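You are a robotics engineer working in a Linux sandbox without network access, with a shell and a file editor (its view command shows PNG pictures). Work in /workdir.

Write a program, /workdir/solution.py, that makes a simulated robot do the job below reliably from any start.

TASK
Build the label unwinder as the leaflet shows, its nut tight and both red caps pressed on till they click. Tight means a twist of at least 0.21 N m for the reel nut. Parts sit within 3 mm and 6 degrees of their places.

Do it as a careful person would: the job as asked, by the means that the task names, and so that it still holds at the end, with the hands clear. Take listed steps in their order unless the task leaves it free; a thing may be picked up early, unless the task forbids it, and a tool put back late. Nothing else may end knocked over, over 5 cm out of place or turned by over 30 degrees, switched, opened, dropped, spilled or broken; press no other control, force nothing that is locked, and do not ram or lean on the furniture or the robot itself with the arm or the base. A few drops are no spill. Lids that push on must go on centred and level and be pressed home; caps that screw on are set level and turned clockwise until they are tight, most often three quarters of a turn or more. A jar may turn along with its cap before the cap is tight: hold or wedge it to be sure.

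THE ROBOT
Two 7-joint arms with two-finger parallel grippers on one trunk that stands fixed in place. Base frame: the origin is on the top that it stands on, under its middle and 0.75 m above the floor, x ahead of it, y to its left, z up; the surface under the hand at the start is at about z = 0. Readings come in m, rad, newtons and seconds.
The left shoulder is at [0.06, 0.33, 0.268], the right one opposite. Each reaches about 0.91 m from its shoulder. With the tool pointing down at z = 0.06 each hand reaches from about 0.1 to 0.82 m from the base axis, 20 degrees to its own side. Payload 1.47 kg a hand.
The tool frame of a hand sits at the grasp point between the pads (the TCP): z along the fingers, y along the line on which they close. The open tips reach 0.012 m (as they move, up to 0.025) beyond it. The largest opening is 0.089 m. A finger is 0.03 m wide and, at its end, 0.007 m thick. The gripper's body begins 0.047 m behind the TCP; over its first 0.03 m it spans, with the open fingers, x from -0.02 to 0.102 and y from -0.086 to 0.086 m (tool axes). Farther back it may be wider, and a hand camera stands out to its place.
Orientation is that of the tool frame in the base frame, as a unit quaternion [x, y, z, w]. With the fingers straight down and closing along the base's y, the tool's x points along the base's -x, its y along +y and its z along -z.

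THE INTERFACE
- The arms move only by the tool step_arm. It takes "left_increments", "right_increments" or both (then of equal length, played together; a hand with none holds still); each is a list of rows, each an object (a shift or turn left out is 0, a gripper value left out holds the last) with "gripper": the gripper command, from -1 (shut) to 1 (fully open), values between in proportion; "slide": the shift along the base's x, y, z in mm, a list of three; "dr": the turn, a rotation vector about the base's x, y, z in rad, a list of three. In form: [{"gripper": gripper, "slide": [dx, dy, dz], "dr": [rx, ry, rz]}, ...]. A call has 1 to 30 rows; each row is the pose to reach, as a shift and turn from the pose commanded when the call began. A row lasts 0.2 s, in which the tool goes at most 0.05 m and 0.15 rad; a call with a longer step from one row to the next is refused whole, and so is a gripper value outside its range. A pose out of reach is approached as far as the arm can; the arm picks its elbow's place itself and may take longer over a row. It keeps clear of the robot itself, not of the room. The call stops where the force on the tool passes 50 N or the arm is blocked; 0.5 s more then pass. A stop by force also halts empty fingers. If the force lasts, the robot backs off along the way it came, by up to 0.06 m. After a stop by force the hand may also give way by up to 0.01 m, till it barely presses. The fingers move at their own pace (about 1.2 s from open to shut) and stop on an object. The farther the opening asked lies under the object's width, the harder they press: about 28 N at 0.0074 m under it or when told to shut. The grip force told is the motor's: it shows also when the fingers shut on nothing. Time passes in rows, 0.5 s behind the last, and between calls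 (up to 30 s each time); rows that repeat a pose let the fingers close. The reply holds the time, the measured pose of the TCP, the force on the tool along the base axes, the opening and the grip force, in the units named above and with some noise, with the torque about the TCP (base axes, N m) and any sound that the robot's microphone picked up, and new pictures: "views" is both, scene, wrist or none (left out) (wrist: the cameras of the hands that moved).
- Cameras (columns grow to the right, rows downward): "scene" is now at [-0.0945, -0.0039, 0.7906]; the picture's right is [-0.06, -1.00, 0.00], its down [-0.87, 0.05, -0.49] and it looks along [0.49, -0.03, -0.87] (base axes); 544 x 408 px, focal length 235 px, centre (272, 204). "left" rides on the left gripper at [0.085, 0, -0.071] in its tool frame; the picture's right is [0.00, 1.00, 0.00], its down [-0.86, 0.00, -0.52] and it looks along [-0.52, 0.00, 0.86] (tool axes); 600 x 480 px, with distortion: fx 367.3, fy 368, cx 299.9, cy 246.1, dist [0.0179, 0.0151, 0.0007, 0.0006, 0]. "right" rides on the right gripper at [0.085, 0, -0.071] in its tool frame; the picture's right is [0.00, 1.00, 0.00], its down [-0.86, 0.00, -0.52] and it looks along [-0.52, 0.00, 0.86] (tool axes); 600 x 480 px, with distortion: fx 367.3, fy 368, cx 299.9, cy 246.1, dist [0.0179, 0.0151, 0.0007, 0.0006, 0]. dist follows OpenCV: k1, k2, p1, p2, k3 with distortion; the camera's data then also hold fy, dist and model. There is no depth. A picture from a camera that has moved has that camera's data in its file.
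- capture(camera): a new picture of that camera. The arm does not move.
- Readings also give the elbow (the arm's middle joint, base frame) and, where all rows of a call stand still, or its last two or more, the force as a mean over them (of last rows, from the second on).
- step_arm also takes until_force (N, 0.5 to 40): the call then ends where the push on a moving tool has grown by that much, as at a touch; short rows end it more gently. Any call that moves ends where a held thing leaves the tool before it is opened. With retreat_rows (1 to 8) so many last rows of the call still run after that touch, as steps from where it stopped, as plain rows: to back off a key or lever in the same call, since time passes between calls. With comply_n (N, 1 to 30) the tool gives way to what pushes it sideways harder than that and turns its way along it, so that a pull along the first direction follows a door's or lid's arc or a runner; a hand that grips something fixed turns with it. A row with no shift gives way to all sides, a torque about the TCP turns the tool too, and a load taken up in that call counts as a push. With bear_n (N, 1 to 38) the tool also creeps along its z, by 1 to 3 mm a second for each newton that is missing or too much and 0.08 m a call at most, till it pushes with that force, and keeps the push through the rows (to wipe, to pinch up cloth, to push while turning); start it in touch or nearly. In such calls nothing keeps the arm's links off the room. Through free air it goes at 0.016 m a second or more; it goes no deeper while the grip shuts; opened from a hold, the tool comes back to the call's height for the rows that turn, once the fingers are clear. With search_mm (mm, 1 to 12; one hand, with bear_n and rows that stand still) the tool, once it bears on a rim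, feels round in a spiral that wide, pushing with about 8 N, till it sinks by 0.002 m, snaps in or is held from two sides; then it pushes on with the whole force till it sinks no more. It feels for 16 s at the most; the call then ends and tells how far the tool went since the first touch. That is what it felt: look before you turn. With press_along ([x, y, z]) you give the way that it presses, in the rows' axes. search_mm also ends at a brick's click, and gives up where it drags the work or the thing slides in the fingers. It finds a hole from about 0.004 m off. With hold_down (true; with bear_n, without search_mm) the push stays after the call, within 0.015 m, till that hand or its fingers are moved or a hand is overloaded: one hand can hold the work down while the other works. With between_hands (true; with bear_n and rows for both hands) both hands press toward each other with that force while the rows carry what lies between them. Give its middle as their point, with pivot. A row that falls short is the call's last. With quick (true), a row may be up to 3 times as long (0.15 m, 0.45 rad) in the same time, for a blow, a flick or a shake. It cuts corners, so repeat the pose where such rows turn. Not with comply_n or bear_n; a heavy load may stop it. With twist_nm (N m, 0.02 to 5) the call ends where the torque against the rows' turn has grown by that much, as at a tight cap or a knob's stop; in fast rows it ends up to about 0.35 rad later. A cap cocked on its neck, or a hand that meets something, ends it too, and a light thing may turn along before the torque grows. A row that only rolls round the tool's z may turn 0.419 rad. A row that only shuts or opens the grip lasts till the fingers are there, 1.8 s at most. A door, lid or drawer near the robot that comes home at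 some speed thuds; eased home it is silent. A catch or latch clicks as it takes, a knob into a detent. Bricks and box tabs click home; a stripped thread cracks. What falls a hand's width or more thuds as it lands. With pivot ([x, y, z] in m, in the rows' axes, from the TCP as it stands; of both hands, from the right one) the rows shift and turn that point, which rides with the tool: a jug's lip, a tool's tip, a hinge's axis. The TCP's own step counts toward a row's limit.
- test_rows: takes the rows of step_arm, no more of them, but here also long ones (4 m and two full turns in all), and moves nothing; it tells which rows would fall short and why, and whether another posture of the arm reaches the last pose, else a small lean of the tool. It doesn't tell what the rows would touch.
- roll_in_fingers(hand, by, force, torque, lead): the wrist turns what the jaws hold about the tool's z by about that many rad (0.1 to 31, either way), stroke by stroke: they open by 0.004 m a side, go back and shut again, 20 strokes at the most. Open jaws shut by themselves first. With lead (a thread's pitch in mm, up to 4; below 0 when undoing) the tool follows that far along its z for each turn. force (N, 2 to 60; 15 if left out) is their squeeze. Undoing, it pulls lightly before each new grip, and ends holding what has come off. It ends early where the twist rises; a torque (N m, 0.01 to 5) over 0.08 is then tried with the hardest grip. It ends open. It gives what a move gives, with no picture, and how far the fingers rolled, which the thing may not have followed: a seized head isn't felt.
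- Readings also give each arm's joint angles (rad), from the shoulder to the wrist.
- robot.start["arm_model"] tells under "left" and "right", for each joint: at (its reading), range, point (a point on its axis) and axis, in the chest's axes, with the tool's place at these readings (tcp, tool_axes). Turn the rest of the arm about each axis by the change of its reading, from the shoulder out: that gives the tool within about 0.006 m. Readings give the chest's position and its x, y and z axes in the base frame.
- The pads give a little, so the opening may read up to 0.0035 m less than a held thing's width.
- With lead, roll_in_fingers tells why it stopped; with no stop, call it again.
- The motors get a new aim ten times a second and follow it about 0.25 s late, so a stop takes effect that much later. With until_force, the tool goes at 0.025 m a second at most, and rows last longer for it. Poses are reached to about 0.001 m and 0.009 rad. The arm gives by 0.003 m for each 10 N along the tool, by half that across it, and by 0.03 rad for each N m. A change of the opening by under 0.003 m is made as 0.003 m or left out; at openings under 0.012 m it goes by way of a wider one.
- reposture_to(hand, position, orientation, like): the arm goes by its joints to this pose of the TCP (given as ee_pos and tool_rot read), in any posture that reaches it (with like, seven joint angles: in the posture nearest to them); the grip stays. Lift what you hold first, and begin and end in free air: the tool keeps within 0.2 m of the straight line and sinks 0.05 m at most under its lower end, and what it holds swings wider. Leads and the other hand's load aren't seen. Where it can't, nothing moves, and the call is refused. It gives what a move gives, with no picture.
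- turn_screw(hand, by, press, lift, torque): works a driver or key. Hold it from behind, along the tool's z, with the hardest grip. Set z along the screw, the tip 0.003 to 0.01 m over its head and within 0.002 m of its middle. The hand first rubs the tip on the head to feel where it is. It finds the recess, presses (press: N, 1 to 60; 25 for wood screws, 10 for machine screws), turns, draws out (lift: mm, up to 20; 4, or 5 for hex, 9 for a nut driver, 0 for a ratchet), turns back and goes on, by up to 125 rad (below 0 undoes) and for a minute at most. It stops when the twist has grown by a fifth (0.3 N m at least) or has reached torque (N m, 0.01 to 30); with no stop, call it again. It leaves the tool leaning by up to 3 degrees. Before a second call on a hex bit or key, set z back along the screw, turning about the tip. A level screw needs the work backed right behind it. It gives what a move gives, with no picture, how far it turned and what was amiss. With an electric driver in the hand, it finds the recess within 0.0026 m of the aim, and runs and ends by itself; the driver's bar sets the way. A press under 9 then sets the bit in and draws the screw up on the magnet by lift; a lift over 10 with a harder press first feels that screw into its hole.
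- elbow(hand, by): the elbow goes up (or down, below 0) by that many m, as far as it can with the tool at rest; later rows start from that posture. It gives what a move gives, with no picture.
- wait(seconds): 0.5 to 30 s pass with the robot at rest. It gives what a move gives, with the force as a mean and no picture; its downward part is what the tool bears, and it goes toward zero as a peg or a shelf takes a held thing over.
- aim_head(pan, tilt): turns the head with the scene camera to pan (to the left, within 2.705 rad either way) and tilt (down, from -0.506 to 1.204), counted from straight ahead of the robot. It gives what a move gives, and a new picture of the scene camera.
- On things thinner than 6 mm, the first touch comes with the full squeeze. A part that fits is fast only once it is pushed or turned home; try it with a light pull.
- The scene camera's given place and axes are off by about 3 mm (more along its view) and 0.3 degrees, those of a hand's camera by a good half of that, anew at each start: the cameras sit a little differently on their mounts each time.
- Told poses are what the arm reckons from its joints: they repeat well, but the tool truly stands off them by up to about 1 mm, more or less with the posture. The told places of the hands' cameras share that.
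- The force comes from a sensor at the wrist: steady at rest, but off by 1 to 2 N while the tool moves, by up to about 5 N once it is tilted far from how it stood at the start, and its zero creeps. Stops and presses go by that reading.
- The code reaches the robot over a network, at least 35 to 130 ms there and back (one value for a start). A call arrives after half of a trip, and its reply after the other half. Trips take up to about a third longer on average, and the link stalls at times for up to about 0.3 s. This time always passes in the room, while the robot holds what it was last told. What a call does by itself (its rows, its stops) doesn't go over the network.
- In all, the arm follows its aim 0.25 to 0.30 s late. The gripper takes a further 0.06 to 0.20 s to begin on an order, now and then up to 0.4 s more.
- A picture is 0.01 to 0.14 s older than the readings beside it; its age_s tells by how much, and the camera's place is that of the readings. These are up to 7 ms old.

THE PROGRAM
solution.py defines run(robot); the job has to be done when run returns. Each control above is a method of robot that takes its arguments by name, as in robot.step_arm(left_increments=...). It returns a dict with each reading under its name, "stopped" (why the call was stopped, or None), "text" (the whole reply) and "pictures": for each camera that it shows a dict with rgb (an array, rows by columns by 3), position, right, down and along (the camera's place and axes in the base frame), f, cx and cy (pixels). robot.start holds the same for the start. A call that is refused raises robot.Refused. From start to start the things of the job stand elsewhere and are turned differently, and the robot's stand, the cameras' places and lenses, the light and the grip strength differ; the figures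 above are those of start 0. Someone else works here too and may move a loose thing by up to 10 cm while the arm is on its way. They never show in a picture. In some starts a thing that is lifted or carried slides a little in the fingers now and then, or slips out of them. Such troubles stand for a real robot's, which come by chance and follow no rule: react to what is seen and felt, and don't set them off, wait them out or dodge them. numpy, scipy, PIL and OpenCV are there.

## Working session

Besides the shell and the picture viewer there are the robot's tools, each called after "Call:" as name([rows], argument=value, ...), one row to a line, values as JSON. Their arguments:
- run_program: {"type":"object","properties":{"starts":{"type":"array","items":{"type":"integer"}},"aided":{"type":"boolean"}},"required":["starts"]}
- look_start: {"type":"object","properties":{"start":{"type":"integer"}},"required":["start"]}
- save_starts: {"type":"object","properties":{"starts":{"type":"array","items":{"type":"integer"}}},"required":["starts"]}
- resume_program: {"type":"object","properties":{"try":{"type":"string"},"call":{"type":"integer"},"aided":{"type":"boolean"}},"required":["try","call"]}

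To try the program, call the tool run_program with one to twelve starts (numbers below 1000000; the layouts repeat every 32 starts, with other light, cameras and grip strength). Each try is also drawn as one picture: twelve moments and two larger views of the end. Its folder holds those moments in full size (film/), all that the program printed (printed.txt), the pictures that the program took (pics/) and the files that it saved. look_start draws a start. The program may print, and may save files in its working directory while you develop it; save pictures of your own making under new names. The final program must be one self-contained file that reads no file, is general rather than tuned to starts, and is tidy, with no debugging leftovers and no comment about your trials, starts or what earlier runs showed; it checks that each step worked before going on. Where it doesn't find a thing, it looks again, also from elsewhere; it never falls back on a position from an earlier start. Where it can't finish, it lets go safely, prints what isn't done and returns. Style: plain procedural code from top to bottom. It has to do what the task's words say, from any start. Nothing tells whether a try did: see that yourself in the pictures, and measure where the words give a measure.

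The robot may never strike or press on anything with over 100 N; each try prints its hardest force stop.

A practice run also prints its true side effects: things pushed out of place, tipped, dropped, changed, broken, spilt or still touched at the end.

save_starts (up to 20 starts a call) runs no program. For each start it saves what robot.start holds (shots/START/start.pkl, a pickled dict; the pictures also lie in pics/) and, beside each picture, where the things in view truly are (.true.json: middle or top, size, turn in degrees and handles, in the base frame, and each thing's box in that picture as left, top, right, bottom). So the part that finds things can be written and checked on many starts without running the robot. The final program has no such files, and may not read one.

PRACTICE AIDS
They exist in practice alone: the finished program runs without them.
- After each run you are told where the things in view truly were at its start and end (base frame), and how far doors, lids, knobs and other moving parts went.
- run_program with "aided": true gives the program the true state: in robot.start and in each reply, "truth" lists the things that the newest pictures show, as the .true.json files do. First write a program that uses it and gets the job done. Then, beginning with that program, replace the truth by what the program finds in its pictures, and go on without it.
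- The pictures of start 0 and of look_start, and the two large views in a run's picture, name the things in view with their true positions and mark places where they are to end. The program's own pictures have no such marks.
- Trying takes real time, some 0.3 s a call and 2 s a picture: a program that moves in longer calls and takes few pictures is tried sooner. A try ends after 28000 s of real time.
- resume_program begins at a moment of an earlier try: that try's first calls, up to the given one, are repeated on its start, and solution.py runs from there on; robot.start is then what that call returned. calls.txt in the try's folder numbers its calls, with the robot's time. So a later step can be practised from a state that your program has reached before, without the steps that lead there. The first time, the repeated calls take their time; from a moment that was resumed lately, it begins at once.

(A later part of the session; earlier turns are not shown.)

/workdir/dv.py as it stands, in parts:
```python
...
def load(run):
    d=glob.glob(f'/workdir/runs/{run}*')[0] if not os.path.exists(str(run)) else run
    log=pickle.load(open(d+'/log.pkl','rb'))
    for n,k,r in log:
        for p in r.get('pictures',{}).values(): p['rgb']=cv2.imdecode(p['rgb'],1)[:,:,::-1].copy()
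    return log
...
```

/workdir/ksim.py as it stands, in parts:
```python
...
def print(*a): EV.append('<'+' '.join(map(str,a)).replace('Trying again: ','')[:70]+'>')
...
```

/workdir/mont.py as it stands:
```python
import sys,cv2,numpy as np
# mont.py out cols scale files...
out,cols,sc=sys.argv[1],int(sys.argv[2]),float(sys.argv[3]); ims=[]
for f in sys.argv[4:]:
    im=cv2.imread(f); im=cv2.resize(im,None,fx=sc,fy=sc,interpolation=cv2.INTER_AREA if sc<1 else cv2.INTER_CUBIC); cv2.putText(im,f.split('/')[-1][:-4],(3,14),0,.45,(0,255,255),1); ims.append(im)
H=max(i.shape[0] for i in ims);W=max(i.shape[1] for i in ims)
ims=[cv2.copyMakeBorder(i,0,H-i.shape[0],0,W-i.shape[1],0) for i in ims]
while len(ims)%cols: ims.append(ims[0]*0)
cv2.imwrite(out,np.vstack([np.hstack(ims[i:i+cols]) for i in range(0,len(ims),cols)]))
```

Call:
run_program(starts=[449,452,453,455,456,457,459,460,462,463])

```text
start 449: the program ran to its end; ended at 617 s after 247 calls; force stops 0; side effects: none; picture: runs/040_start449/film.png
truly, at the start (base frame, m): unwinder base middle [0.32, -0.125, 0.054], turned 179.0 degrees; reel disc middle [0.136, 0.165, 0.019], turned -40.0 degrees; reel disc middle [0.229, 0.088, 0.019], turned -40.0 degrees; pickup label roll middle [0.074, 0.089, 0.029], turned -40.0 degrees; brass bush middle [0.115, -0.049, 0.006], turned 153.0 degrees; guide roller middle [0.506, -0.181, 0.036], turned -167.0 degrees; guide roller middle [0.579, -0.179, 0.036], turned -46.0 degrees; peel plate middle [0.628, -0.236, 0.038], turned -32.0 degrees; reel nut middle [0.618, -0.305, 0.016], turned -71.0 degrees; pin cap middle [0.611, -0.215, 0.016], turned 2.0 degrees; pin cap middle [0.499, -0.283, 0.016], turned 163.0 degrees; unwinder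 leaflet middle [0.495, 0.094, 0.133], turned -41.0 degrees; guide board middle [0.556, -0.238, 0.012], turned -32.0 degrees
truly, at the end (base frame, m): unwinder base middle [0.32, -0.125, 0.054], turned 179.0 degrees; reel disc middle [0.37, -0.126, 0.083], turned -137.0 degrees; reel disc middle [0.369, -0.126, 0.038], turned -107.0 degrees; guide roller middle [0.26, -0.101, 0.044], turned -160.0 degrees; guide roller middle [0.283, -0.156, 0.044], turned 32.0 degrees; peel plate middle [0.219, -0.151, 0.046], turned -2.0 degrees; reel nut middle [0.37, -0.126, 0.102], turned -63.0 degrees; pin cap middle [0.284, -0.156, 0.08], turned 110.0 degrees; pin cap middle [0.26, -0.101, 0.08], turned -169.0 degrees; right window handle middle [0.496, 0.326, 0.527], turned to 0.0 degrees (shut 0.0, open 90.0)
truly, parts that move: right window handle turns from 0 (shut) to 90 (open) degrees: 0 at the start, 0 to 0 on the way, 0 at the end
The unwinder is built.

start 452: the program ran to its end; ended at 690 s after 291 calls; force stops 0; side effects: none; picture: runs/040_start452/film.png
truly, at the start (base frame, m): unwinder base middle [0.299, -0.033, 0.054], turned -174.0 degrees; reel disc middle [0.315, 0.412, 0.019], turned 136.0 degrees; reel disc middle [0.346, 0.238, 0.019], turned -81.0 degrees; pickup label roll middle [0.237, 0.277, 0.029], turned -79.0 degrees; brass bush middle [0.209, 0.202, 0.012], turned 92.0 degrees; guide roller middle [0.453, -0.131, 0.036], turned -100.0 degrees; guide roller middle [0.475, -0.225, 0.036], turned -176.0 degrees; peel plate middle [0.461, -0.269, 0.038], turned -77.0 degrees; reel nut middle [0.313, -0.139, 0.012], turned 83.0 degrees; pin cap middle [0.325, -0.23, 0.008], turned -37.0 degrees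; pin cap middle [0.408, -0.179, 0.016], turned 137.0 degrees; guide board middle [0.409, -0.22, 0.012], turned -77.0 degrees; unwinder leaflet middle [0.578, 0.078, 0.133], turned -74.0 degrees; reel board middle [0.297, 0.291, 0.004], turned -81.0 degrees
truly, at the end (base frame, m): unwinder base middle [0.299, -0.033, 0.054], turned -174.0 degrees; reel disc middle [0.35, -0.028, 0.083], turned 31.0 degrees; reel disc middle [0.349, -0.028, 0.038], turned -123.0 degrees; guide roller middle [0.238, -0.018, 0.044], turned -76.0 degrees; guide roller middle [0.268, -0.069, 0.044], turned -24.0 degrees; peel plate middle [0.203, -0.071, 0.046], turned 6.0 degrees; reel nut middle [0.349, -0.028, 0.102], turned 42.0 degrees; pin cap middle [0.268, -0.068, 0.08], turned 25.0 degrees; pin cap middle [0.238, -0.017, 0.08], turned 159.0 degrees
The unwinder is built.

start 453: the program ran to its end; ended at 635 s after 273 calls; force stops 0; side effects: none; picture: runs/040_start453/film.png
truly, at the start (base frame, m): unwinder base middle [0.335, -0.102, 0.054], turned -43.0 degrees; reel disc middle [0.141, 0.153, 0.019], turned -44.0 degrees; reel disc middle [0.228, 0.071, 0.019], turned -44.0 degrees; pickup label roll middle [0.074, 0.082, 0.029], turned -44.0 degrees; brass bush middle [0.144, 0.014, 0.014], turned -102.0 degrees; guide roller middle [0.503, -0.165, 0.036], turned -107.0 degrees; guide roller middle [0.545, -0.214, 0.036], turned -22.0 degrees; peel plate middle [0.588, -0.29, 0.038], turned -45.0 degrees; reel nut middle [0.652, -0.279, 0.013], turned -66.0 degrees; pin cap middle [0.491, -0.346, 0.016], turned -163.0 degrees; pin cap middle [0.492, -0.258, 0.016], turned -170.0 degrees; unwinder leaflet middle [0.502,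 0.063, 0.133], turned -45.0 degrees; guide board middle [0.517, -0.277, 0.012], turned -45.0 degrees
truly, at the end (base frame, m): unwinder base middle [0.334, -0.102, 0.054], turned -43.0 degrees; reel disc middle [0.298, -0.068, 0.083], turned -68.0 degrees; reel disc middle [0.298, -0.068, 0.038], turned -64.0 degrees; guide roller middle [0.382, -0.103, 0.044], turned -45.0 degrees; guide roller middle [0.364, -0.159, 0.044], turned 86.0 degrees; peel plate middle [0.427, -0.149, 0.046], turned -43.0 degrees; reel nut middle [0.298, -0.068, 0.102], turned -26.0 degrees; pin cap middle [0.382, -0.103, 0.08], turned 89.0 degrees; pin cap middle [0.363, -0.159, 0.08], turned -162.0 degrees; right window handle middle [0.514, 0.289, 0.527], turned to 0.0 degrees (shut 0.0, open 90.0)
truly, parts that move: right window handle turns from 0 (shut) to 90 (open) degrees: 0 at the start, 0 to 0 on the way, 0 at the end
Trying again: the fingers did not get round the bush.
The unwinder is built.

start 455: the program ran to its end; ended at 717 s after 300 calls; force stops 0; side effects: none; picture: runs/040_start455/film.png
truly, at the start (base frame, m): unwinder base middle [0.324, -0.143, 0.054], turned -156.0 degrees; reel disc middle [0.151, 0.144, 0.019], turned -41.0 degrees; reel disc middle [0.242, 0.066, 0.019], turned -41.0 degrees; pickup label roll middle [0.087, 0.07, 0.029], turned -41.0 degrees; brass bush middle [0.178, -0.009, 0.014], turned -41.0 degrees; guide roller middle [0.644, -0.392, 0.009], turned -133.0 degrees; guide roller middle [0.679, -0.236, 0.009], turned -54.0 degrees; peel plate middle [0.631, -0.29, 0.038], turned -42.0 degrees; reel nut middle [0.576, -0.331, 0.016], turned -1.0 degrees; pin cap middle [0.542, -0.358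, 0.016], turned -69.0 degrees; pin cap middle [0.552, -0.267, 0.016], turned -13.0 degrees; unwinder leaflet middle [0.532, 0.049, 0.133], turned -44.0 degrees; guide board middle [0.559, -0.28, 0.012], turned -42.0 degrees
truly, at the end (base frame, m): unwinder base middle [0.324, -0.143, 0.054], turned -155.0 degrees; reel disc middle [0.369, -0.122, 0.083], turned -70.0 degrees; reel disc middle [0.369, -0.122, 0.038], turned -43.0 degrees; guide roller middle [0.26, -0.147, 0.044], turned -145.0 degrees; guide roller middle [0.305, -0.186, 0.044], turned -43.0 degrees; peel plate middle [0.245, -0.211, 0.046], turned 25.0 degrees; reel nut middle [0.369, -0.122, 0.102], turned 10.0 degrees; pin cap middle [0.26, -0.147, 0.08], turned -29.0 degrees; pin cap middle [0.305, -0.186, 0.08], turned 74.0 degrees; right window handle middle [0.526, 0.285, 0.527], turned to 0.0 degrees (shut 0.0, open 90.0)
truly, parts that move: right window handle turns from 0 (shut) to 90 (open) degrees: 0 at the start, 0 to 0 on the way, 0 at the end
Trying again: the fingers did not get round the roller.
The unwinder is built.

start 456: the program ran to its end; ended at 700 s after 283 calls; force stops 0; side effects: un cap0 is still touched; picture: runs/040_start456/film.png
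truly, at the start (base frame, m): unwinder base middle [0.352, -0.087, 0.054], turned -43.0 degrees; reel disc middle [0.156, 0.174, 0.019], turned -45.0 degrees; reel disc middle [0.241, 0.089, 0.019], turned -45.0 degrees; pickup label roll middle [0.087, 0.105, 0.029], turned -45.0 degrees; brass bush middle [0.131, 0.002, 0.012], turned -30.0 degrees; guide roller middle [0.513, -0.36, 0.036], turned -124.0 degrees; guide roller middle [0.417, -0.258, 0.036], turned -24.0 degrees; peel plate middle [0.597, -0.285, 0.038], turned -47.0 degrees; reel nut middle [0.511, -0.145, 0.012], turned 21.0 degrees; pin cap middle [0.622, -0.301, 0.016], turned 109.0 degrees; pin cap middle [0.497, -0.296, 0.016], turned -47.0 degrees; unwinder leaflet middle [0.49, 0.085, 0.133], turned -44.0 degrees; right window handle middle [0.519, 0.3, 0.527], turned to 0.0 degrees (shut 0.0, open 90.0); guide board middle [0.527, -0.268, 0.012], turned -47.0 degrees; reel board middle [0.17, 0.104, 0.004], turned -45.0 degrees
truly, at the end (base frame, m): unwinder base middle [0.352, -0.088, 0.054], turned -43.0 degrees; reel disc middle [0.316, -0.054, 0.083], turned -54.0 degrees; reel disc middle [0.315, -0.054, 0.038], turned -62.0 degrees; guide roller middle [0.4, -0.088, 0.044], turned -46.0 degrees; guide roller middle [0.381, -0.145, 0.044], turned 116.0 degrees; peel plate middle [0.597, -0.285, 0.038], turned -47.0 degrees; reel nut middle [0.315, -0.053, 0.102], turned -46.0 degrees; pin cap middle [0.512, -0.1, 0.118], turned 28.0 degrees; unwinder leaflet middle [0.49, 0.085, 0.133], turned -44.0 degrees; guide board middle [0.527, -0.268, 0.012], turned -47.0 degrees; right window handle middle [0.519, 0.3, 0.527], turned to 0.0 degrees (shut 0.0, open 90.0); reel board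 middle [0.171, 0.104, 0.004], turned -45.0 degrees
truly, parts that move: right window handle turns from 0 (shut) to 90 (open) degrees: 0 at the start, 0 to 0 on the way, 0 at the end
Trying again: the roll did not go on.
Trying again: the right arm did not get through: stopped (right hand): the held thing left the tool; the commanded pose is now the measured one.
Trying again: reposture_to was refused (it found no way there; nothing moved).
Trying again: reposture_to was refused (it found no way there; nothing moved).
Trying again: reposture_to was refused (it found no way there; nothing moved).
Trying again: reposture_to was refused (it found no way there; nothing moved).
Trying again: reposture_to was refused (it found no way there; nothing moved).
Trying again: reposture_to was refused (it found no way there; nothing moved).
Trying again: reposture_to was refused (it found no way there; nothing moved).
Trying again: reposture_to was refused (it found no way there; nothing moved).
Stopped: the cap could not be fitted. Not fitted: cap, plate.
The hands stay where they are: reposture_to was refused (it found no way there; nothing moved).

start 457: the simulator could not run this start; take another

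start 459: the program ran to its end; ended at 727 s after 307 calls; force stops 0; side effects: none; picture: runs/040_start459/film.png
truly, at the start (base frame, m): unwinder base middle [0.265, -0.187, 0.054], turned 13.0 degrees; reel disc middle [0.188, 0.145, 0.019], turned -57.0 degrees; reel disc middle [0.254, 0.045, 0.019], turned -57.0 degrees; pickup label roll middle [0.065, 0.149, 0.027], turned -143.0 degrees; brass bush middle [0.133, -0.002, 0.014], turned 2.0 degrees; guide roller middle [0.467, -0.312, 0.036], turned 66.0 degrees; guide roller middle [0.425, -0.333, 0.036], turned -105.0 degrees; peel plate middle [0.528, -0.389, 0.038], turned -56.0 degrees; reel nut middle [0.392, -0.287, 0.011], turned -94.0 degrees; pin cap middle [0.337, -0.324, 0.008], turned -78.0 degrees; pin cap middle [0.511, -0.448, 0.008], turned -107.0 degrees; unwinder leaflet middle [0.509, -0.019, 0.133], turned -59.0 degrees; right window handle middle [0.572, 0.194, 0.527], turned to 0.0 degrees (shut 0.0, open 90.0); guide board middle [0.462, -0.361, 0.012], turned -56.0 degrees; reel board middle [0.188, 0.073, 0.004], turned -57.0 degrees
truly, at the end (base frame, m): unwinder base middle [0.265, -0.188, 0.054], turned 13.0 degrees; reel disc middle [0.217, -0.199, 0.083], turned 34.0 degrees; reel disc middle [0.216, -0.199, 0.038], turned -108.0 degrees; guide roller middle [0.292, -0.148, 0.044], turned 107.0 degrees; guide roller middle [0.329, -0.195, 0.044], turned -72.0 degrees; peel plate middle [0.355, -0.137, 0.046], turned -167.0 degrees; reel nut middle [0.216, -0.199, 0.102], turned -122.0 degrees; pin cap middle [0.328, -0.195, 0.08], turned 23.0 degrees; pin cap middle [0.292, -0.149, 0.08], turned -89.0 degrees; right window handle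 middle [0.572, 0.194, 0.527], turned to 0.0 degrees (shut 0.0, open 90.0)
truly, parts that move: right window handle turns from 0 (shut) to 90 (open) degrees: 0 at the start, 0 to 0 on the way, 0 at the end
The unwinder is built.

start 460: the program ran to its end; ended at 834 s after 348 calls; force stops 0; side effects: none; picture: runs/040_start460/film.png
truly, at the start (base frame, m): unwinder base middle [0.235, -0.036, 0.054], turned 139.0 degrees; reel disc middle [0.341, 0.291, 0.019], turned -96.0 degrees; reel disc middle [0.329, 0.171, 0.019], turned -96.0 degrees; pickup label roll middle [0.244, 0.3, 0.029], turned -96.0 degrees; brass bush middle [0.196, 0.17, 0.014], turned -83.0 degrees; guide roller middle [0.257, -0.405, 0.009], turned 179.0 degrees; guide roller middle [0.146, -0.275, 0.009], turned 57.0 degrees; peel plate middle [0.288, -0.338, 0.038], turned -94.0 degrees; reel nut middle [0.316, -0.29, 0.016], turned 176.0 degrees; unwinder leaflet middle [0.499, -0.022, 0.133], turned -94.0 degrees; guide board middle [0.253, -0.275, 0.012], turned -94.0 degrees; reel board middle [0.295, 0.235, 0.004], turned -96.0 degrees
truly, at the end (base frame, m): unwinder base middle [0.235, -0.036, 0.054], turned 139.0 degrees; reel disc middle [0.272, -0.07, 0.083], turned -16.0 degrees; reel disc middle [0.273, -0.07, 0.038], turned -58.0 degrees; pickup label roll middle [0.273, -0.07, 0.052], turned -105.0 degrees; guide roller middle [0.204, 0.02, 0.044], turned -137.0 degrees; guide roller middle [0.188, -0.038, 0.044], turned -145.0 degrees; peel plate middle [0.141, 0.008, 0.046], turned -41.0 degrees; reel nut middle [0.273, -0.069, 0.102], turned 83.0 degrees; pin cap middle [0.205, 0.02, 0.08], turned 27.0 degrees; pin cap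 middle [0.188, -0.037, 0.08], turned -151.0 degrees
The unwinder is built.

start 462: the program ran to its end; ended at 654 s after 266 calls; force stops 0; side effects: none; picture: runs/040_start462/film.png
truly, at the start (base frame, m): unwinder base middle [0.284, -0.13, 0.054], turned 42.0 degrees; reel disc middle [0.147, 0.176, 0.019], turned 107.0 degrees; reel disc middle [0.209, 0.049, 0.019], turned 132.0 degrees; pickup label roll middle [0.081, 0.087, 0.029], turned -49.0 degrees; brass bush middle [0.096, 0.005, 0.012], turned -154.0 degrees; guide roller middle [0.413, -0.333, 0.036], turned -105.0 degrees; guide roller middle [0.563, -0.269, 0.028], turned 145.0 degrees; peel plate middle [0.513, -0.302, 0.038], turned -43.0 degrees; reel nut middle [0.451, -0.301, 0.016], turned 63.0 degrees; pin cap middle [0.611, -0.341, 0.008], turned -13.0 degrees; pin cap middle [0.561, -0.35, 0.008], turned -47.0 degrees; unwinder leaflet middle [0.495, 0.041, 0.133], turned -46.0 degrees; guide board middle [0.442, -0.29, 0.012], turned -43.0 degrees; reel board middle [0.164, 0.08, 0.004], turned -49.0 degrees
truly, at the end (base frame, m): unwinder base middle [0.284, -0.13, 0.054], turned 42.0 degrees; reel disc middle [0.246, -0.164, 0.083], turned 30.0 degrees; reel disc middle [0.246, -0.164, 0.038], turned 169.0 degrees; pickup label roll middle [0.246, -0.164, 0.052], turned -136.0 degrees; guide roller middle [0.343, -0.107, 0.044], turned -128.0 degrees; guide roller middle [0.288, -0.083, 0.044], turned -135.0 degrees; peel plate middle [0.339, -0.041, 0.046], turned 42.0 degrees; reel nut middle [0.247, -0.164, 0.102], turned 147.0 degrees; pin cap middle [0.343, -0.107, 0.08], turned 47.0 degrees; pin cap middle [0.288, -0.083, 0.08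], turned -12.0 degrees; right window handle middle [0.536, 0.25, 0.527], turned to 0.0 degrees (shut 0.0, open 90.0)
truly, parts that move: right window handle turns from 0 (shut) to 90 (open) degrees: 0 at the start, 0 to 0 on the way, 0 at the end
The unwinder is built.

start 463: the program ran to its end; ended at 720 s after 314 calls; force stops 0; side effects: none; picture: runs/040_start463/film.png
truly, at the start (base frame, m): unwinder base middle [0.318, -0.108, 0.054], turned -39.0 degrees; reel disc middle [0.11, 0.185, 0.019], turned 30.0 degrees; reel disc middle [0.208, 0.075, 0.019], turned -45.0 degrees; pickup label roll middle [0.054, 0.091, 0.029], turned -45.0 degrees; brass bush middle [0.108, 0.013, 0.014], turned 64.0 degrees; guide roller middle [0.571, -0.201, 0.009], turned 142.0 degrees; guide roller middle [0.412, -0.201, 0.019], turned -130.0 degrees; peel plate middle [0.568, -0.294, 0.038], turned -45.0 degrees; reel nut middle [0.498, -0.4, 0.009], turned 68.0 degrees; pin cap middle [0.371, -0.267, 0.008], turned 5.0 degrees; pin cap middle [0.478, -0.231, 0.016], turned 72.0 degrees; unwinder leaflet middle [0.471, 0.071, 0.133], turned -50.0 degrees; guide board middle [0.497, -0.28, 0.012], turned -45.0 degrees
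truly, at the end (base frame, m): unwinder base middle [0.318, -0.108, 0.054], turned -39.0 degrees; reel disc middle [0.28, -0.076, 0.083], turned 55.0 degrees; reel disc middle [0.28, -0.077, 0.038], turned -44.0 degrees; guide roller middle [0.366, -0.106, 0.044], turned -49.0 degrees; guide roller middle [0.351, -0.162, 0.044], turned -126.0 degrees; peel plate middle [0.414, -0.148, 0.046], turned -39.0 degrees; reel nut middle [0.28, -0.076, 0.102], turned 24.0 degrees; pin cap middle [0.366, -0.105, 0.08], turned -104.0 degrees; pin cap middle [0.351, -0.163, 0.08], turned -137.0 degrees; right window handle middle [0.497, 0.286, 0.527], turned to 0.0 degrees (shut 0.0, open 90.0)
truly, parts that move: right window handle turns from 0 (shut) to 90 (open) degrees: 0 at the start, 0 to 0 on the way, 0 at the end
Trying again: the fingers did not get round the bush.
The unwinder is built.
```

```bash
cd /workdir; md5sum solution.py; sed -n 225,283p runs/040_start456/calls.txt | awk '{printf "%s:%s:%s  ", $1,$2,substr($4,1,4)} END {print ""}'; tail -14 runs/040_start456/calls.txt; ls runs/040_start456/pics | tail -12 | tr '\n' ' '; ls runs/040_start456/film; cat resume.py
```

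```text
eb9eada494c2582a323d6b6ec7bde39d  solution.py
225:619.4:step  226:620.7:step  227:621.9:step  228:622.0:capt  229:624.6:repo  230:624.7:capt  231:627.7:step  232:629.3:step  233:631.3:step  234:632.7:step  235:634.3:step  236:635.5:step  237:636.7:step  238:638.1:step  239:638.9:step  240:640.9:step  241:643.1:step  242:644.3:step  243:645.7:step  244:645.8:capt  245:650.8:repo  246:651.7:repo  247:653.1:step  248:653.2:capt  249:655.6:step  250:657.2:step  251:658.6:step  252:660.0:step  253:661.3:step  254:661.4:capt  255:663.2:repo  256:664.7:repo  257:665.9:repo  258:666.0:capt  259:669.1:repo  260:669.2:capt  261:671.7:repo  262:671.8:capt  263:674.7:repo  264:674.8:capt  265:684.2:repo  266:685.6:step  267:685.7:capt  268:688.3:step  269:689.9:step  270:691.3:step  271:692.7:step  272:693.9:step  273:694.0:capt  274:695.4:repo  
261 671.7 s reposture_to
262 671.8 s capture
263 674.7 s reposture_to
264 674.8 s capture
265 684.2 s reposture_to
266 685.6 s step_arm
267 685.7 s capture
268 688.3 s step_arm
269 689.9 s step_arm
270 691.3 s step_arm
271 692.7 s step_arm
272 693.9 s step_arm
273 694.0 s capture
274 695.4 s reposture_to
298_right.json 298_right.png 300_right.json 300_right.png 302_right.json 302_right.png 304_right.json 304_right.png 308_right.json 308_right.png 314_right.json 314_right.png 00_0s.png
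01_29s.png
02_54s.png
03_79s.png
04_105s.png
05_142s.png
06_177s.png
07_234s.png
08_298s.png
09_421s.png
10_580s.png
11_700s.png

def resumed(robot, run, call):
    S = [s for s in pickle.load(open(f'/workdir/runs/{run}/states.pkl', 'rb')) if s[0] <= call]
    state['shunned']=dict(left=[],right=[]); state['room to the right']=.46; state['way back']=dict(left=[],right=[]); state.update(pickle.loads(S[-1][2])); state.update(robot=robot, reading=robot.start)
    log = pickle.load(open(f'/workdir/runs/{run}/log.pkl', 'rb'))
    raw = next(r['pictures']['scene'] for n, k, r in log if n == 'capture')
    raw['rgb'] = cv2.imdecode(raw['rgb'], 1)[:, :, ::-1].copy()
    state['pictures'] = [develop('scene', raw)]
```

View /workdir/runs/040_start456/film.png

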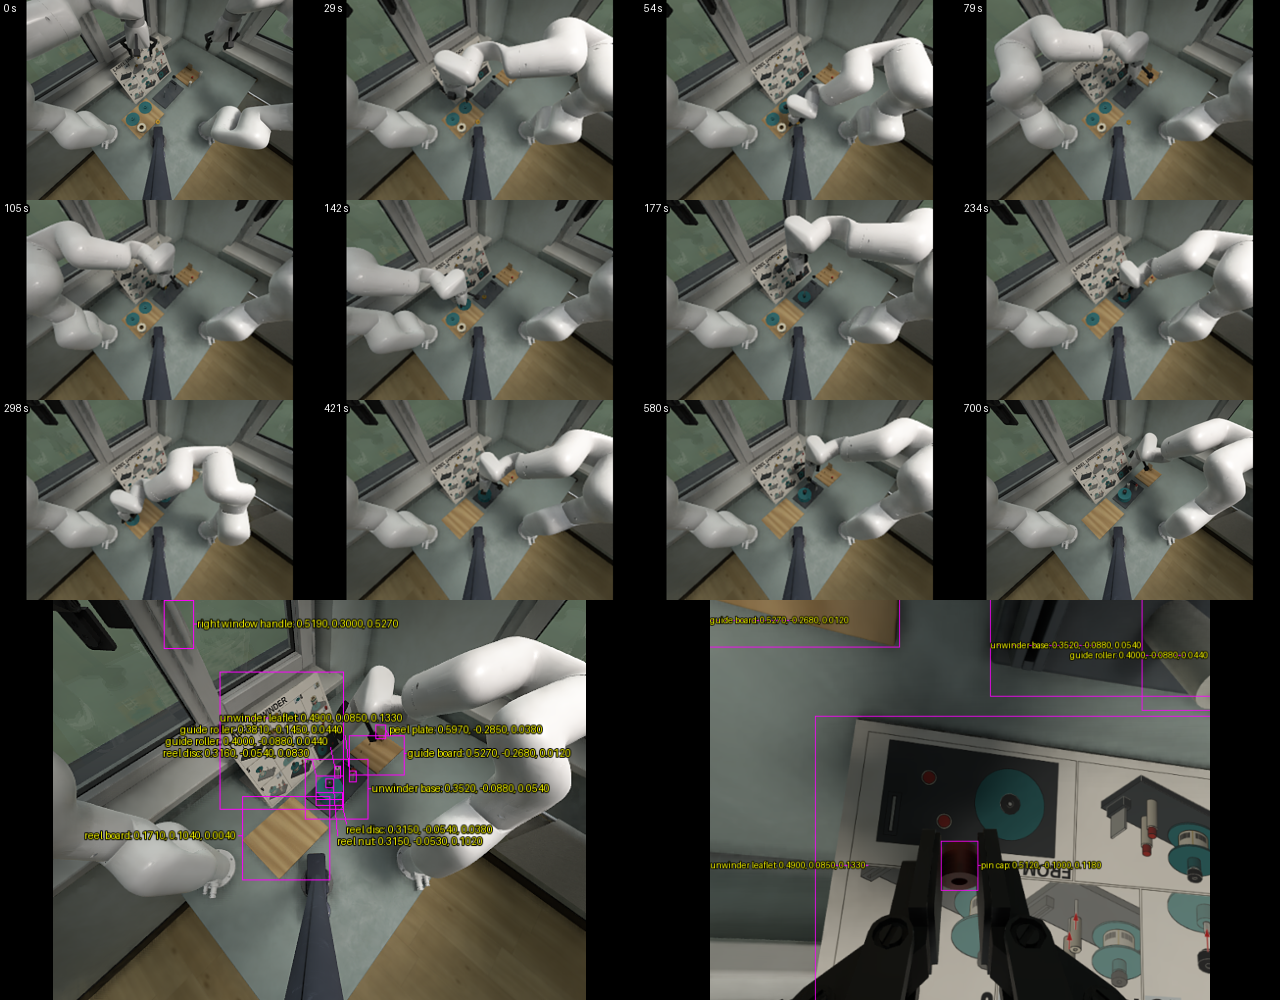

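```bash
cd /workdir && ls runs/040_start456/pics/*.png | tail -12; python3 mont.py /tmp/m.png 3 0.7 $(ls runs/040_start456/pics/*.png | tail -9); python3 - <<'E'
import json,glob
for f in sorted(glob.glob('/workdir/runs/040_start456/pics/*.json'))[-9:]:
    d=json.load(open(f)); print(f[-15:],d['position'],d['along'])
E
cat > solution.py <<'E'
import numpy as np, pickle
def run(robot):
    print(robot.start['text'])
    pickle.dump({k:v for k,v in robot.start.items() if k!='pictures'}, open('st.pkl','wb'))
E
```

```text
runs/040_start456/pics/261_right.png
runs/040_start456/pics/267_right.png
runs/040_start456/pics/269_right.png
runs/040_start456/pics/284_right.png
runs/040_start456/pics/288_right.png
runs/040_start456/pics/294_right.png
runs/040_start456/pics/298_right.png
runs/040_start456/pics/300_right.png
runs/040_start456/pics/302_right.png
runs/040_start456/pics/304_right.png
runs/040_start456/pics/308_right.png
runs/040_start456/pics/314_right.png
/284_right.json [0.4513, -0.0999, 0.2362] [-0.4394, -0.2719, -0.8561]
/288_right.json [0.5664, -0.2408, 0.1685] [0.3494, -0.3747, -0.8588]
/294_right.json [0.5661, -0.2394, 0.1678] [0.3513, -0.3813, -0.8552]
/298_right.json [0.333, -0.1074, 0.312] [0.5179, 0.0032, -0.8554]
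/300_right.json [0.4695, -0.0038, 0.3119] [-0.1375, -0.4983, -0.8561]
/302_right.json [0.5548, -0.0241, 0.1646] [-0.2551, -0.4497, -0.856]
/304_right.json [0.4273, -0.078, 0.1648] [0.4985, -0.1305, -0.8571]
/308_right.json [0.4354, -0.215, 0.1236] [0.4285, 0.6509, -0.6266]
/314_right.json [0.4469, -0.1957, 0.1269] [0.4271, 0.6517, -0.6268]
```

View /tmp/m.png

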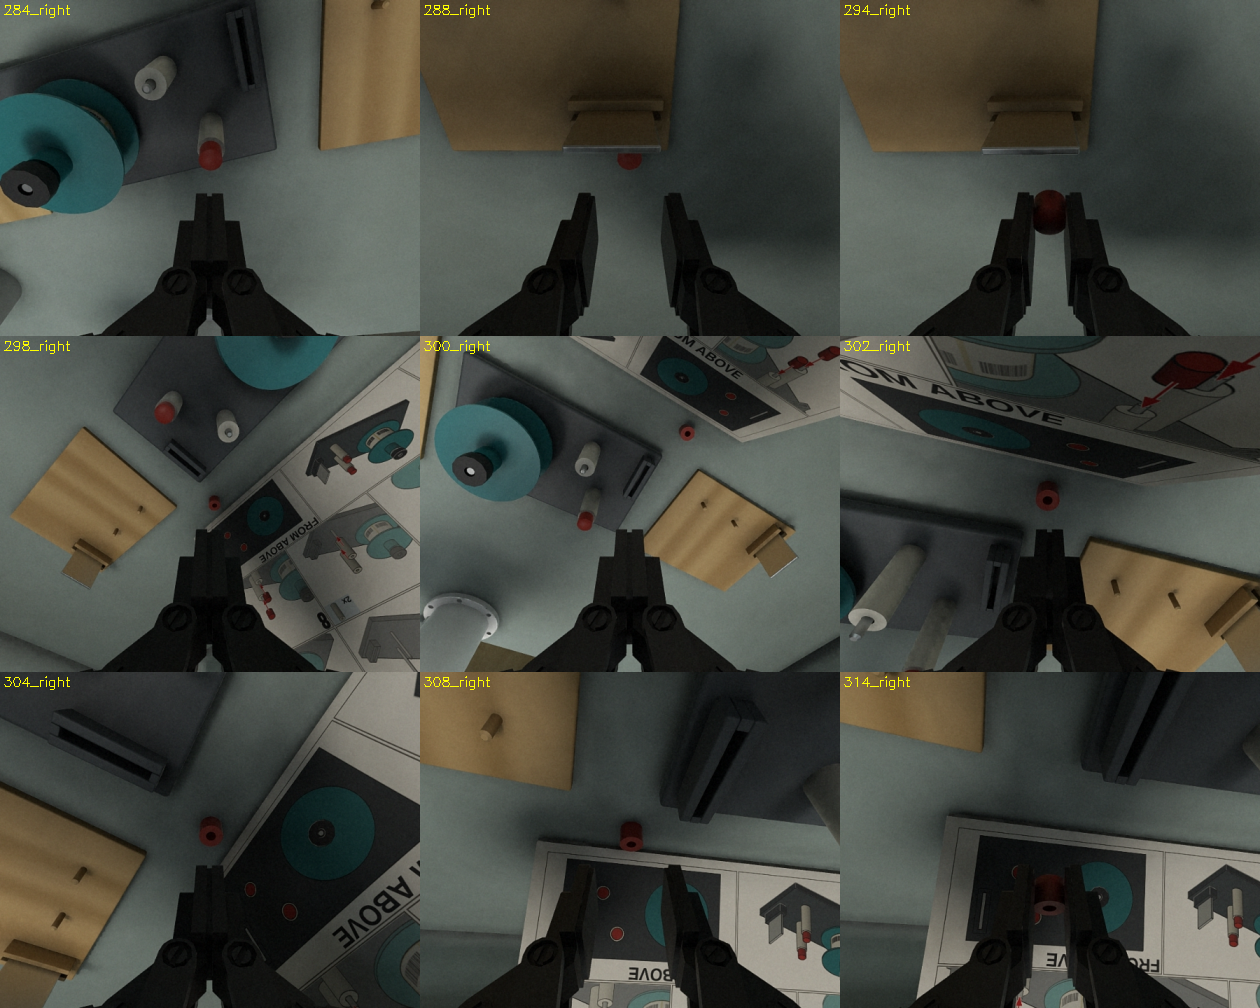

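Call:
resume_program(try="040_start456", call=274)

```text
start 456: the program ran to its end; ended at 695 s after 0 calls; force stops 0; side effects: un cap0 is still touched; picture: runs/041_start456/film.png
truly, at the start (base frame, m): unwinder base middle [0.352, -0.087, 0.054], turned -43.0 degrees; reel disc middle [0.156, 0.174, 0.019], turned -45.0 degrees; reel disc middle [0.241, 0.089, 0.019], turned -45.0 degrees; pickup label roll middle [0.087, 0.105, 0.029], turned -45.0 degrees; brass bush middle [0.131, 0.002, 0.012], turned -30.0 degrees; guide roller middle [0.513, -0.36, 0.036], turned -124.0 degrees; guide roller middle [0.417, -0.258, 0.036], turned -24.0 degrees; peel plate middle [0.597, -0.285, 0.038], turned -47.0 degrees; reel nut middle [0.511, -0.145, 0.012], turned 21.0 degrees; pin cap middle [0.622, -0.301, 0.016], turned 109.0 degrees; pin cap middle [0.497, -0.296, 0.016], turned -47.0 degrees; unwinder leaflet middle [0.49, 0.085, 0.133], turned -44.0 degrees; right window handle middle [0.519, 0.3, 0.527], turned to 0.0 degrees (shut 0.0, open 90.0); guide board middle [0.527, -0.268, 0.012], turned -47.0 degrees; reel board middle [0.17, 0.104, 0.004], turned -45.0 degrees
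truly, at the end (base frame, m): unwinder base middle [0.352, -0.088, 0.054], turned -43.0 degrees; reel disc middle [0.316, -0.054, 0.083], turned -54.0 degrees; reel disc middle [0.315, -0.054, 0.038], turned -62.0 degrees; guide roller middle [0.4, -0.088, 0.044], turned -46.0 degrees; guide roller middle [0.381, -0.145, 0.044], turned 116.0 degrees; peel plate middle [0.597, -0.285, 0.038], turned -47.0 degrees; reel nut middle [0.315, -0.053, 0.102], turned -46.0 degrees; pin cap middle [0.512, -0.1, 0.118], turned 28.0 degrees; pin cap middle [0.381, -0.145, 0.08], turned 68.0 degrees; unwinder leaflet middle [0.49, 0.085, 0.133], turned -44.0 degrees; guide board middle [0.527, -0.268, 0.012], turned -47.0 degrees; right window handle middle [0.519, 0.3, 0.527], turned to 0.0 degrees (shut 0.0, open 90.0); reel board middle [0.171, 0.104, 0.004], turned -45.0 degrees
truly, parts that move: right window handle turns from 0 (shut) to 90 (open) degrees: 0 at the start, 0 to 0 on the way, 0 at the end
clock: 695.4
left_ee_pos: [0.207, 0.2292, 0.6542]
left_tool_rot: [-0.667, 0.745, -0.001, 0.0]
left_force: [0.0, -0.3, -0.4]
left_moment: [0.07, 0.03, 0.01]
left_opening: 0.0357
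left_finger_force: 0.1
left_joint angles: [0.696, -0.188, -0.054, 0.714, -0.019, 2.613, -1.054]
left_elbow: [0.0591, 0.334, 0.5661]
right_ee_pos: [0.5042, -0.1086, 0.1393]
right_tool_rot: [-0.47, 0.866, 0.081, 0.153]
right_force: [0.0, 0.2, -0.4]
right_moment: [0.01, -0.01, -0.02]
right_opening: 0.0151
right_finger_force: 27.9
right_joint angles: [0.534, 0.054, -0.108, 2.353, 0.424, 0.469, 2.22]
right_elbow: [0.1219, -0.2999, 0.5581]
chest position: [-0.0002, -0.0, 0.268]
chest axes: [[1.0, 0.0, 0.0], [0.0, 1.0, 0.0], [0.0, 0.0, 1.0]]
head pan, tilt: [-0.038, 1.1]
```

```bash
cd /workdir && cp final_v1.py solution.py && cat ksim.py; cat lay.py; cat ed.py; ls src; grep -n "note(" src/*.py | cut -c1-160
```

```text
"""offline planning test with ideal sight and an ideal robot:  python3 ksim.py first last"""
import glob,pickle,sys,time,copy,traceback
for f in sorted(glob.glob('/workdir/src/[a-y]_*.py')): exec(compile(open(f).read(),f,'exec'))
np.set_printoptions(precision=3,suppress=True,linewidth=200)
POOL,AM=pickle.load(open('/workdir/pool.pkl','rb')); KEYS=sorted(POOL)
def room(th):
    r,g=th[2]['place'],th[3]['place']; return (r+g)/2,turn(bearing(g-r)*UP)
def carry(items,a,b):
    R=b[1]@a[1].T; return [dict(t,place=b[0]+R@(t['place']-a[0]),frame=R@t['frame']) for t in items]
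def pts(t):
    if t['kind'] in BOARDS+('base',):
        h=SHAPES[t['kind']][0]['half']; return t['place']+outline(h[0],h[1],.006)@t['frame'].T
    return t['place']+skin(t['kind'])@t['frame'].T
def slabs(ts): return [s for t in ts for s in body(t)+(placed([FLATS['base']],t['place'],t['frame']) if t['kind']=='base' else [])]
def layout(seed):
    rng=np.random.default_rng(seed)
    while True:
        A,B,C,D=(POOL[k] for k in rng.choice(KEYS,4)); o,R=room(A); W=(o+rng.normal(0,.008,3)*[1,1,0],turn(rng.normal(0,.03)*UP)@R)
        lf,base=carry(B[:2],room(B),W); base['frame']=turn(rng.normal(0,.15)*UP)@base['frame']; base['place']=base['place']*[1,1,0]
        reel=carry([t for t in C if t['kind'] in ('reel board','disc','roll','bush')],room(C),W)
        guide=carry([t for t in D if t['kind'] in ('guide board','plate','cap','roller','nut')],room(D),W)
        G=[[base],reel,guide]
        if all(distance_to(np.vstack([pts(t) for t in g]),slabs([t for h in G if h is not g for t in h]+[lf])+TRUNK).min()>.002 for g in G): break
    th=[lf,base,reel[0],guide[0]]+reel[1:]+guide[1:] if seed<1024 else copy.deepcopy(POOL[seed%32]); state['things']=th
    for t in th[4:]:
        t['sure']=t['frame'][2,2]>.9999
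        if t['kind']!='plate' and rng.uniform()<.25 and not 1024<=seed<2048:
            for _ in range(40):
                fr=frame_along(heading(rng.uniform(0,6.3))) if t['kind'] in('roller','nut','cap') and rng.uniform()<.4 else np.eye(3)
                p=(t['place']+rng.uniform(.03,.09)*heading(rng.uniform(0,6.3)))*[1,1,0]; p[2]=ground(p,[t])+depth_below(t['kind'],fr)
                n=dict(t,place=p,frame=fr); q=pts(n)
                if distance_to(q,floors([t])).min()>-1e-4 and distance_to(q,covers([t],p,.3)).min()>.006 and np.ptp(ground(q,[t]))==0 and ground(p,[t])<.01 and distance_to(q,TRUNK).min()>.04:
                    t.update(n,sure=False); break
    return th
class Refused(Exception): pass
class Fake:
    Refused=Refused
    def __init__(s):
        s.q={h:np.append(PARKED,0.) for h in HANDS}; s.o={h:FULL_OPENING for h in HANDS}; s.n=0; s.want=None
        s.start=dict(s.read(),arm_model=AM); s.start['chest position']=[0,0,.268]
    def read(s,**k):
        r=dict(stopped=None,**k); s.n+=1
        for h in HANDS:
            t,R,_,_=chain(h,s.q[h]); r.update({h+'_ee_pos':t[0],h+'_tool_rot':Rotation.from_matrix(R[0]).as_quat(),h+'_opening':s.o[h],h+'_joint angles':s.q[h],h+'_force':[0,0,0]})
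        return r
    def reposture_to(s,hand,position,orientation,like): s.q[hand]=np.array(like); return s.read()
    def step_arm(s,**k):
        h='left' if 'left_increments' in k else 'right'; t,R,_,_=chain(h,s.q[h]); lim=np.array(AM[h]['range'])
        for row in k[h+'_increments']:
            if 'gripper' in row: s.o[h]=max((row['gripper']+1)/2*FULL_OPENING,s.want or 0)
            if 'slide' in row:
                q,m=converge(h,s.q[h],t+np.array(row['slide'])/1000,turn(np.array(row['dr'],float))@R,6); s.q[h]=q[0]
                if m[0]>1e-3 or np.any(q[0]<lim[:,0]+.03) or np.any(q[0]>lim[:,1]-.03): EV.append(f'!LIMIT{q[0].round(2).tolist()}'); break
        g=arm_gap(h,s.q[h],hand_balls(.03)[-3:],obstacles(h))[0]
        if g<0: EV.append(f'!ARM{g:.3f}')
        for n,S in (('trunk',TRUNK),('leaflet',body(known('leaflet')[0])),('wall',walls())):
            g=balls_gap(*chain(h,s.q[h])[:2],hand_balls(s.o[h]),S)[0]
            if g<0: EV.append(f'!{n}{g:.3f}')
        return s.read(heard='snap' if k.get('bear_n',0)>10 else None)
    def roll_in_fingers(s,**k): return dict(s.read(),stopped='torque asked',**{'fingers rolled':1})
EV=[]; SNAP=[]; _print=print
def print(*a): EV.append('<'+' '.join(map(str,a)).replace('Trying again: ','')[:70]+'>')
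def note(*a):
    if a[0]=='plan': EV.append(f"|{a[1]['kind']}:{a[2][0]}"+('' if a[3] else f"*{a[4]:.0f}"))
def snap(c):
    if c=='scene': return {}
    t,R=pose_of(c); return dict(position=t+R@CAMERA,tool=(t,R))
def sight_base(p): return dict(known('base')[0],support=.9)
def find_base(hand):
    b=known('base')[0]; views(hand,b['place']+.04*UP,BASE_VIEW,3,[b]+fitted()); state['mount'][hand]=0
def survey():
    state['things']=TH; state['pictures']=[dict(clear=np.ones((20,20),'f'))]
    for k in BOARDS[::-1]: look(known(k)[0]['place'],WIDE_VIEW,known(k))
def likeness(p,m): return p['clear']
def project(p,x): return np.full(x.shape[:-1]+(2,),10.),0
def inspect(item):
    look(item['place'],CLOSE_VIEW,[item],telling_side(item)); item['sure']=True; return True
def last_look(hand,item): return item['place']
def measure_load(hand,p): check_hold(hand); state['robot'].want=None
def sight_on_post(item,seat,P):
    b=known('base')[0]; item.update(place=point_of(b,seat),frame=b['frame'],sure=True); return .002 if len(P)==1 and RNG.uniform()<.3 else 0.
_pick=pick_up
def pick_up(item,grip): state['robot'].want=grip['load']['width']; _pick(item,grip)
_set=set_down
def set_down(hand,seat):
    _set(hand,seat); t=state['things'][-1]; z=t['frame'][:,2]; k=t['kind']
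    if k!='plate':
        t['frame']=np.eye(3) if (abs(z[2]) if k in LIKE_ENDS else z[2])>.8 else frame_along(z*[1,1,0]) if z[2]>-.8 else frame_along([1e-3,0,-1])
        t['place'][2]=ground(t['place'],[t])+depth_below(k,t['frame'])
_take=take
def take(kind,seat):
    SNAP.append(copy.deepcopy({k:v for k,v in state.items() if k!='robot'})); _take(kind,seat)
def prepare(seed):
    global TH,RNG
    state.clear(); state.update(arm_model=AM,chest=np.array([0,0,.268])); TH=layout(seed); RNG=np.random.default_rng(seed); EV.clear(); SNAP.clear()
def reload(seed,i=-1):
    state.clear(); state.update(pickle.load(open(f'/workdir/ks/{seed}.pkl','rb'))[i])
if __name__=='__main__':
    for seed in (range(int(sys.argv[1]),int(sys.argv[2])) if ',' not in sys.argv[1] else map(int,sys.argv[1].strip(',').split(','))):
        prepare(seed); t0=time.time(); rb=Fake()
        try: run(rb)
        except Exception: EV.append('!CRASH '+traceback.format_exc())
        ok='<The unwinder is built.>' in EV; odd=[e for e in EV if e[0] in '<!' and 'built' not in e]
        ev=[e for i,e in enumerate(EV) if i==0 or e!=EV[i-1]]
        _print(seed,'ok' if ok else 'FAIL',f'{time.time()-t0:.0f}s',rb.n,'regrasps',sum('*' in e for e in EV),' '.join(ev)[:900] if odd or not ok else '',flush=True)
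        if odd or not ok: pickle.dump(SNAP,open(f'/workdir/ks/{seed}.pkl','wb'))
import json,glob,sys,pickle,numpy as np,cv2
L=list(range(32)); L[9]=41; L[16]=48
def things(s):
    th={}
    for c in ['scene','left','right']:
        try: d=json.load(open(f'shots/{s}/pics/000_{c}.true.json'))
        except: continue
        for t in d['things']:
            if 'centre' in t and 'size' in t: th[(t['name'],tuple(t['centre']))]=t
    return [th[k] for k in sorted(th)]
if __name__=='__main__':
  ims=[]
  for s in L:
    S=380; im=np.full((360,480,3),255,np.uint8)
    P=lambda x,y:(int(240-y*S),int(330-x*S))
    for sy in(.33,-.33): cv2.circle(im,P(.06,sy),int(.05*S),(0,0,0),1)
    cv2.circle(im,P(0,0),int(.04*S),(0,0,0),1)
    for t in things(s):
        n=t['name'];c=t['centre'];sz=t['size'];a=np.radians(t['yaw'])
        col={'brass bush':(0,170,220),'guide roller':(200,0,200),'pin cap':(0,0,255),'reel disc':(160,140,0),'reel nut':(0,0,0),'pickup label roll':(0,160,0)}.get(n,(100,100,100))
        R=np.array([[np.cos(a),-np.sin(a)],[np.sin(a),np.cos(a)]])
        if n in('unwinder base','reel board','guide board','unwinder leaflet','peel plate'):
            pts=[np.array(c[:2])+R@np.array([i*sz[0]/2,j*sz[1]/2]) for i,j in[(1,1),(1,-1),(-1,-1),(-1,1)]]
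            cv2.polylines(im,[np.array([P(*p) for p in pts])],True,col,1)
            if n=='unwinder base': cv2.line(im,P(*c[:2]),P(*(np.array(c[:2])+R@[.115,0])),col,1)
        else:
            cv2.circle(im,P(*c[:2]),int(sz[0]/2*S),col,-1 if t['tilt']>5 else 1)
            if t['tilt']>5: cv2.putText(im,str(t['tilt']),P(c[0],c[1]-.02),0,.35,col)
    cv2.putText(im,str(s),(5,20),0,.7,(0,0,0)); cv2.rectangle(im,(0,0),(479,359),(0,0,0))
    ims.append(im)
  for k in range(2):
    cv2.imwrite(f'lay{k}.png',np.vstack([np.hstack(ims[k*16+i*4:k*16+i*4+4]) for i in range(4)]))
import re
def sub(f, a, b, n=1):
    f='/workdir/src/'+f
    s=open(f).read()
    assert s.count(a)>=1, (f,a)
    assert n is None or s.count(a)==n, (f,a,s.count(a))
    open(f,'w').write(s.replace(a,b))
def func(f, name, new):
    """replace a top-level function"""
    f='/workdir/src/'+f
    s=open(f).read()
    m=re.search(r'^(@functools.cache\n)?def '+name+r'\(.*?(?=\n\n\n|\n*\Z)', s, re.S|re.M)
    assert m,(f,name)
    new=new.strip('\n')
    if new: open(f,'w').write(s[:m.start()]+new+s[m.end():])
    else: open(f,'w').write(s[:m.start()].rstrip('\n')+s[m.end():] if m.start() else s[m.end():])
a_basic.py
b_shapes.py
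c_kin.py
d_move.py
e_see.py
f_find.py
g_look.py
h_plan.py
i_work.py
src/f_find.py:184:    note("ends", item["kind"], evidence(item), evidence(flipped))
src/g_look.py:87:        note("find base", *sightings)
src/g_look.py:119:    note("inspect", seen)
src/g_look.py:129:    note("spot", item)
src/g_look.py:143:    note("board", seen, board)
src/g_look.py:163:        note("fixture", item)
src/i_work.py:36:        note("slid", slid, load)
src/i_work.py:38:    note("load", seen, load)
src/i_work.py:56:    note("hover", seen, item)
src/i_work.py:81:    note("grip", hand, pose_of(hand)[0] - place, opening_of(hand), reply["stopped"])
src/i_work.py:104:    note("set down", rest["place"], np.degrees(rest["lean"]), rest["drop"], rest["cost"])
src/i_work.py:138:    note("plan", item, grip["hand"], grip["direct"], np.degrees(grip["load"]["slant"]), grip["load"]["place"], grip["opening"], grip["cost"])
src/i_work.py:155:    note("base", base, known("base")[0])
src/i_work.py:186:        note("left", left, (pose_of(hand)[0] - entry) @ frame, state["reading"][hand + "_force"])
src/i_work.py:197:            note("search", (pose_of(hand)[0] - entry) @ frame, str(state["reading"]["stopped"])[28:])
src/i_work.py:211:        note("roll", pose_of(hand)[0] - place, reply["fingers rolled"], reply["stopped"], reply.get("heard"))
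src/i_work.py:228:            note("press", force, pose_of(hand)[0], state["reading"].get(hand + "_mean force"))
src/i_work.py:252:    note("confirm", seen["support"], base["support"], miss, np.degrees(bearing(base["frame"][:, 0])))
```

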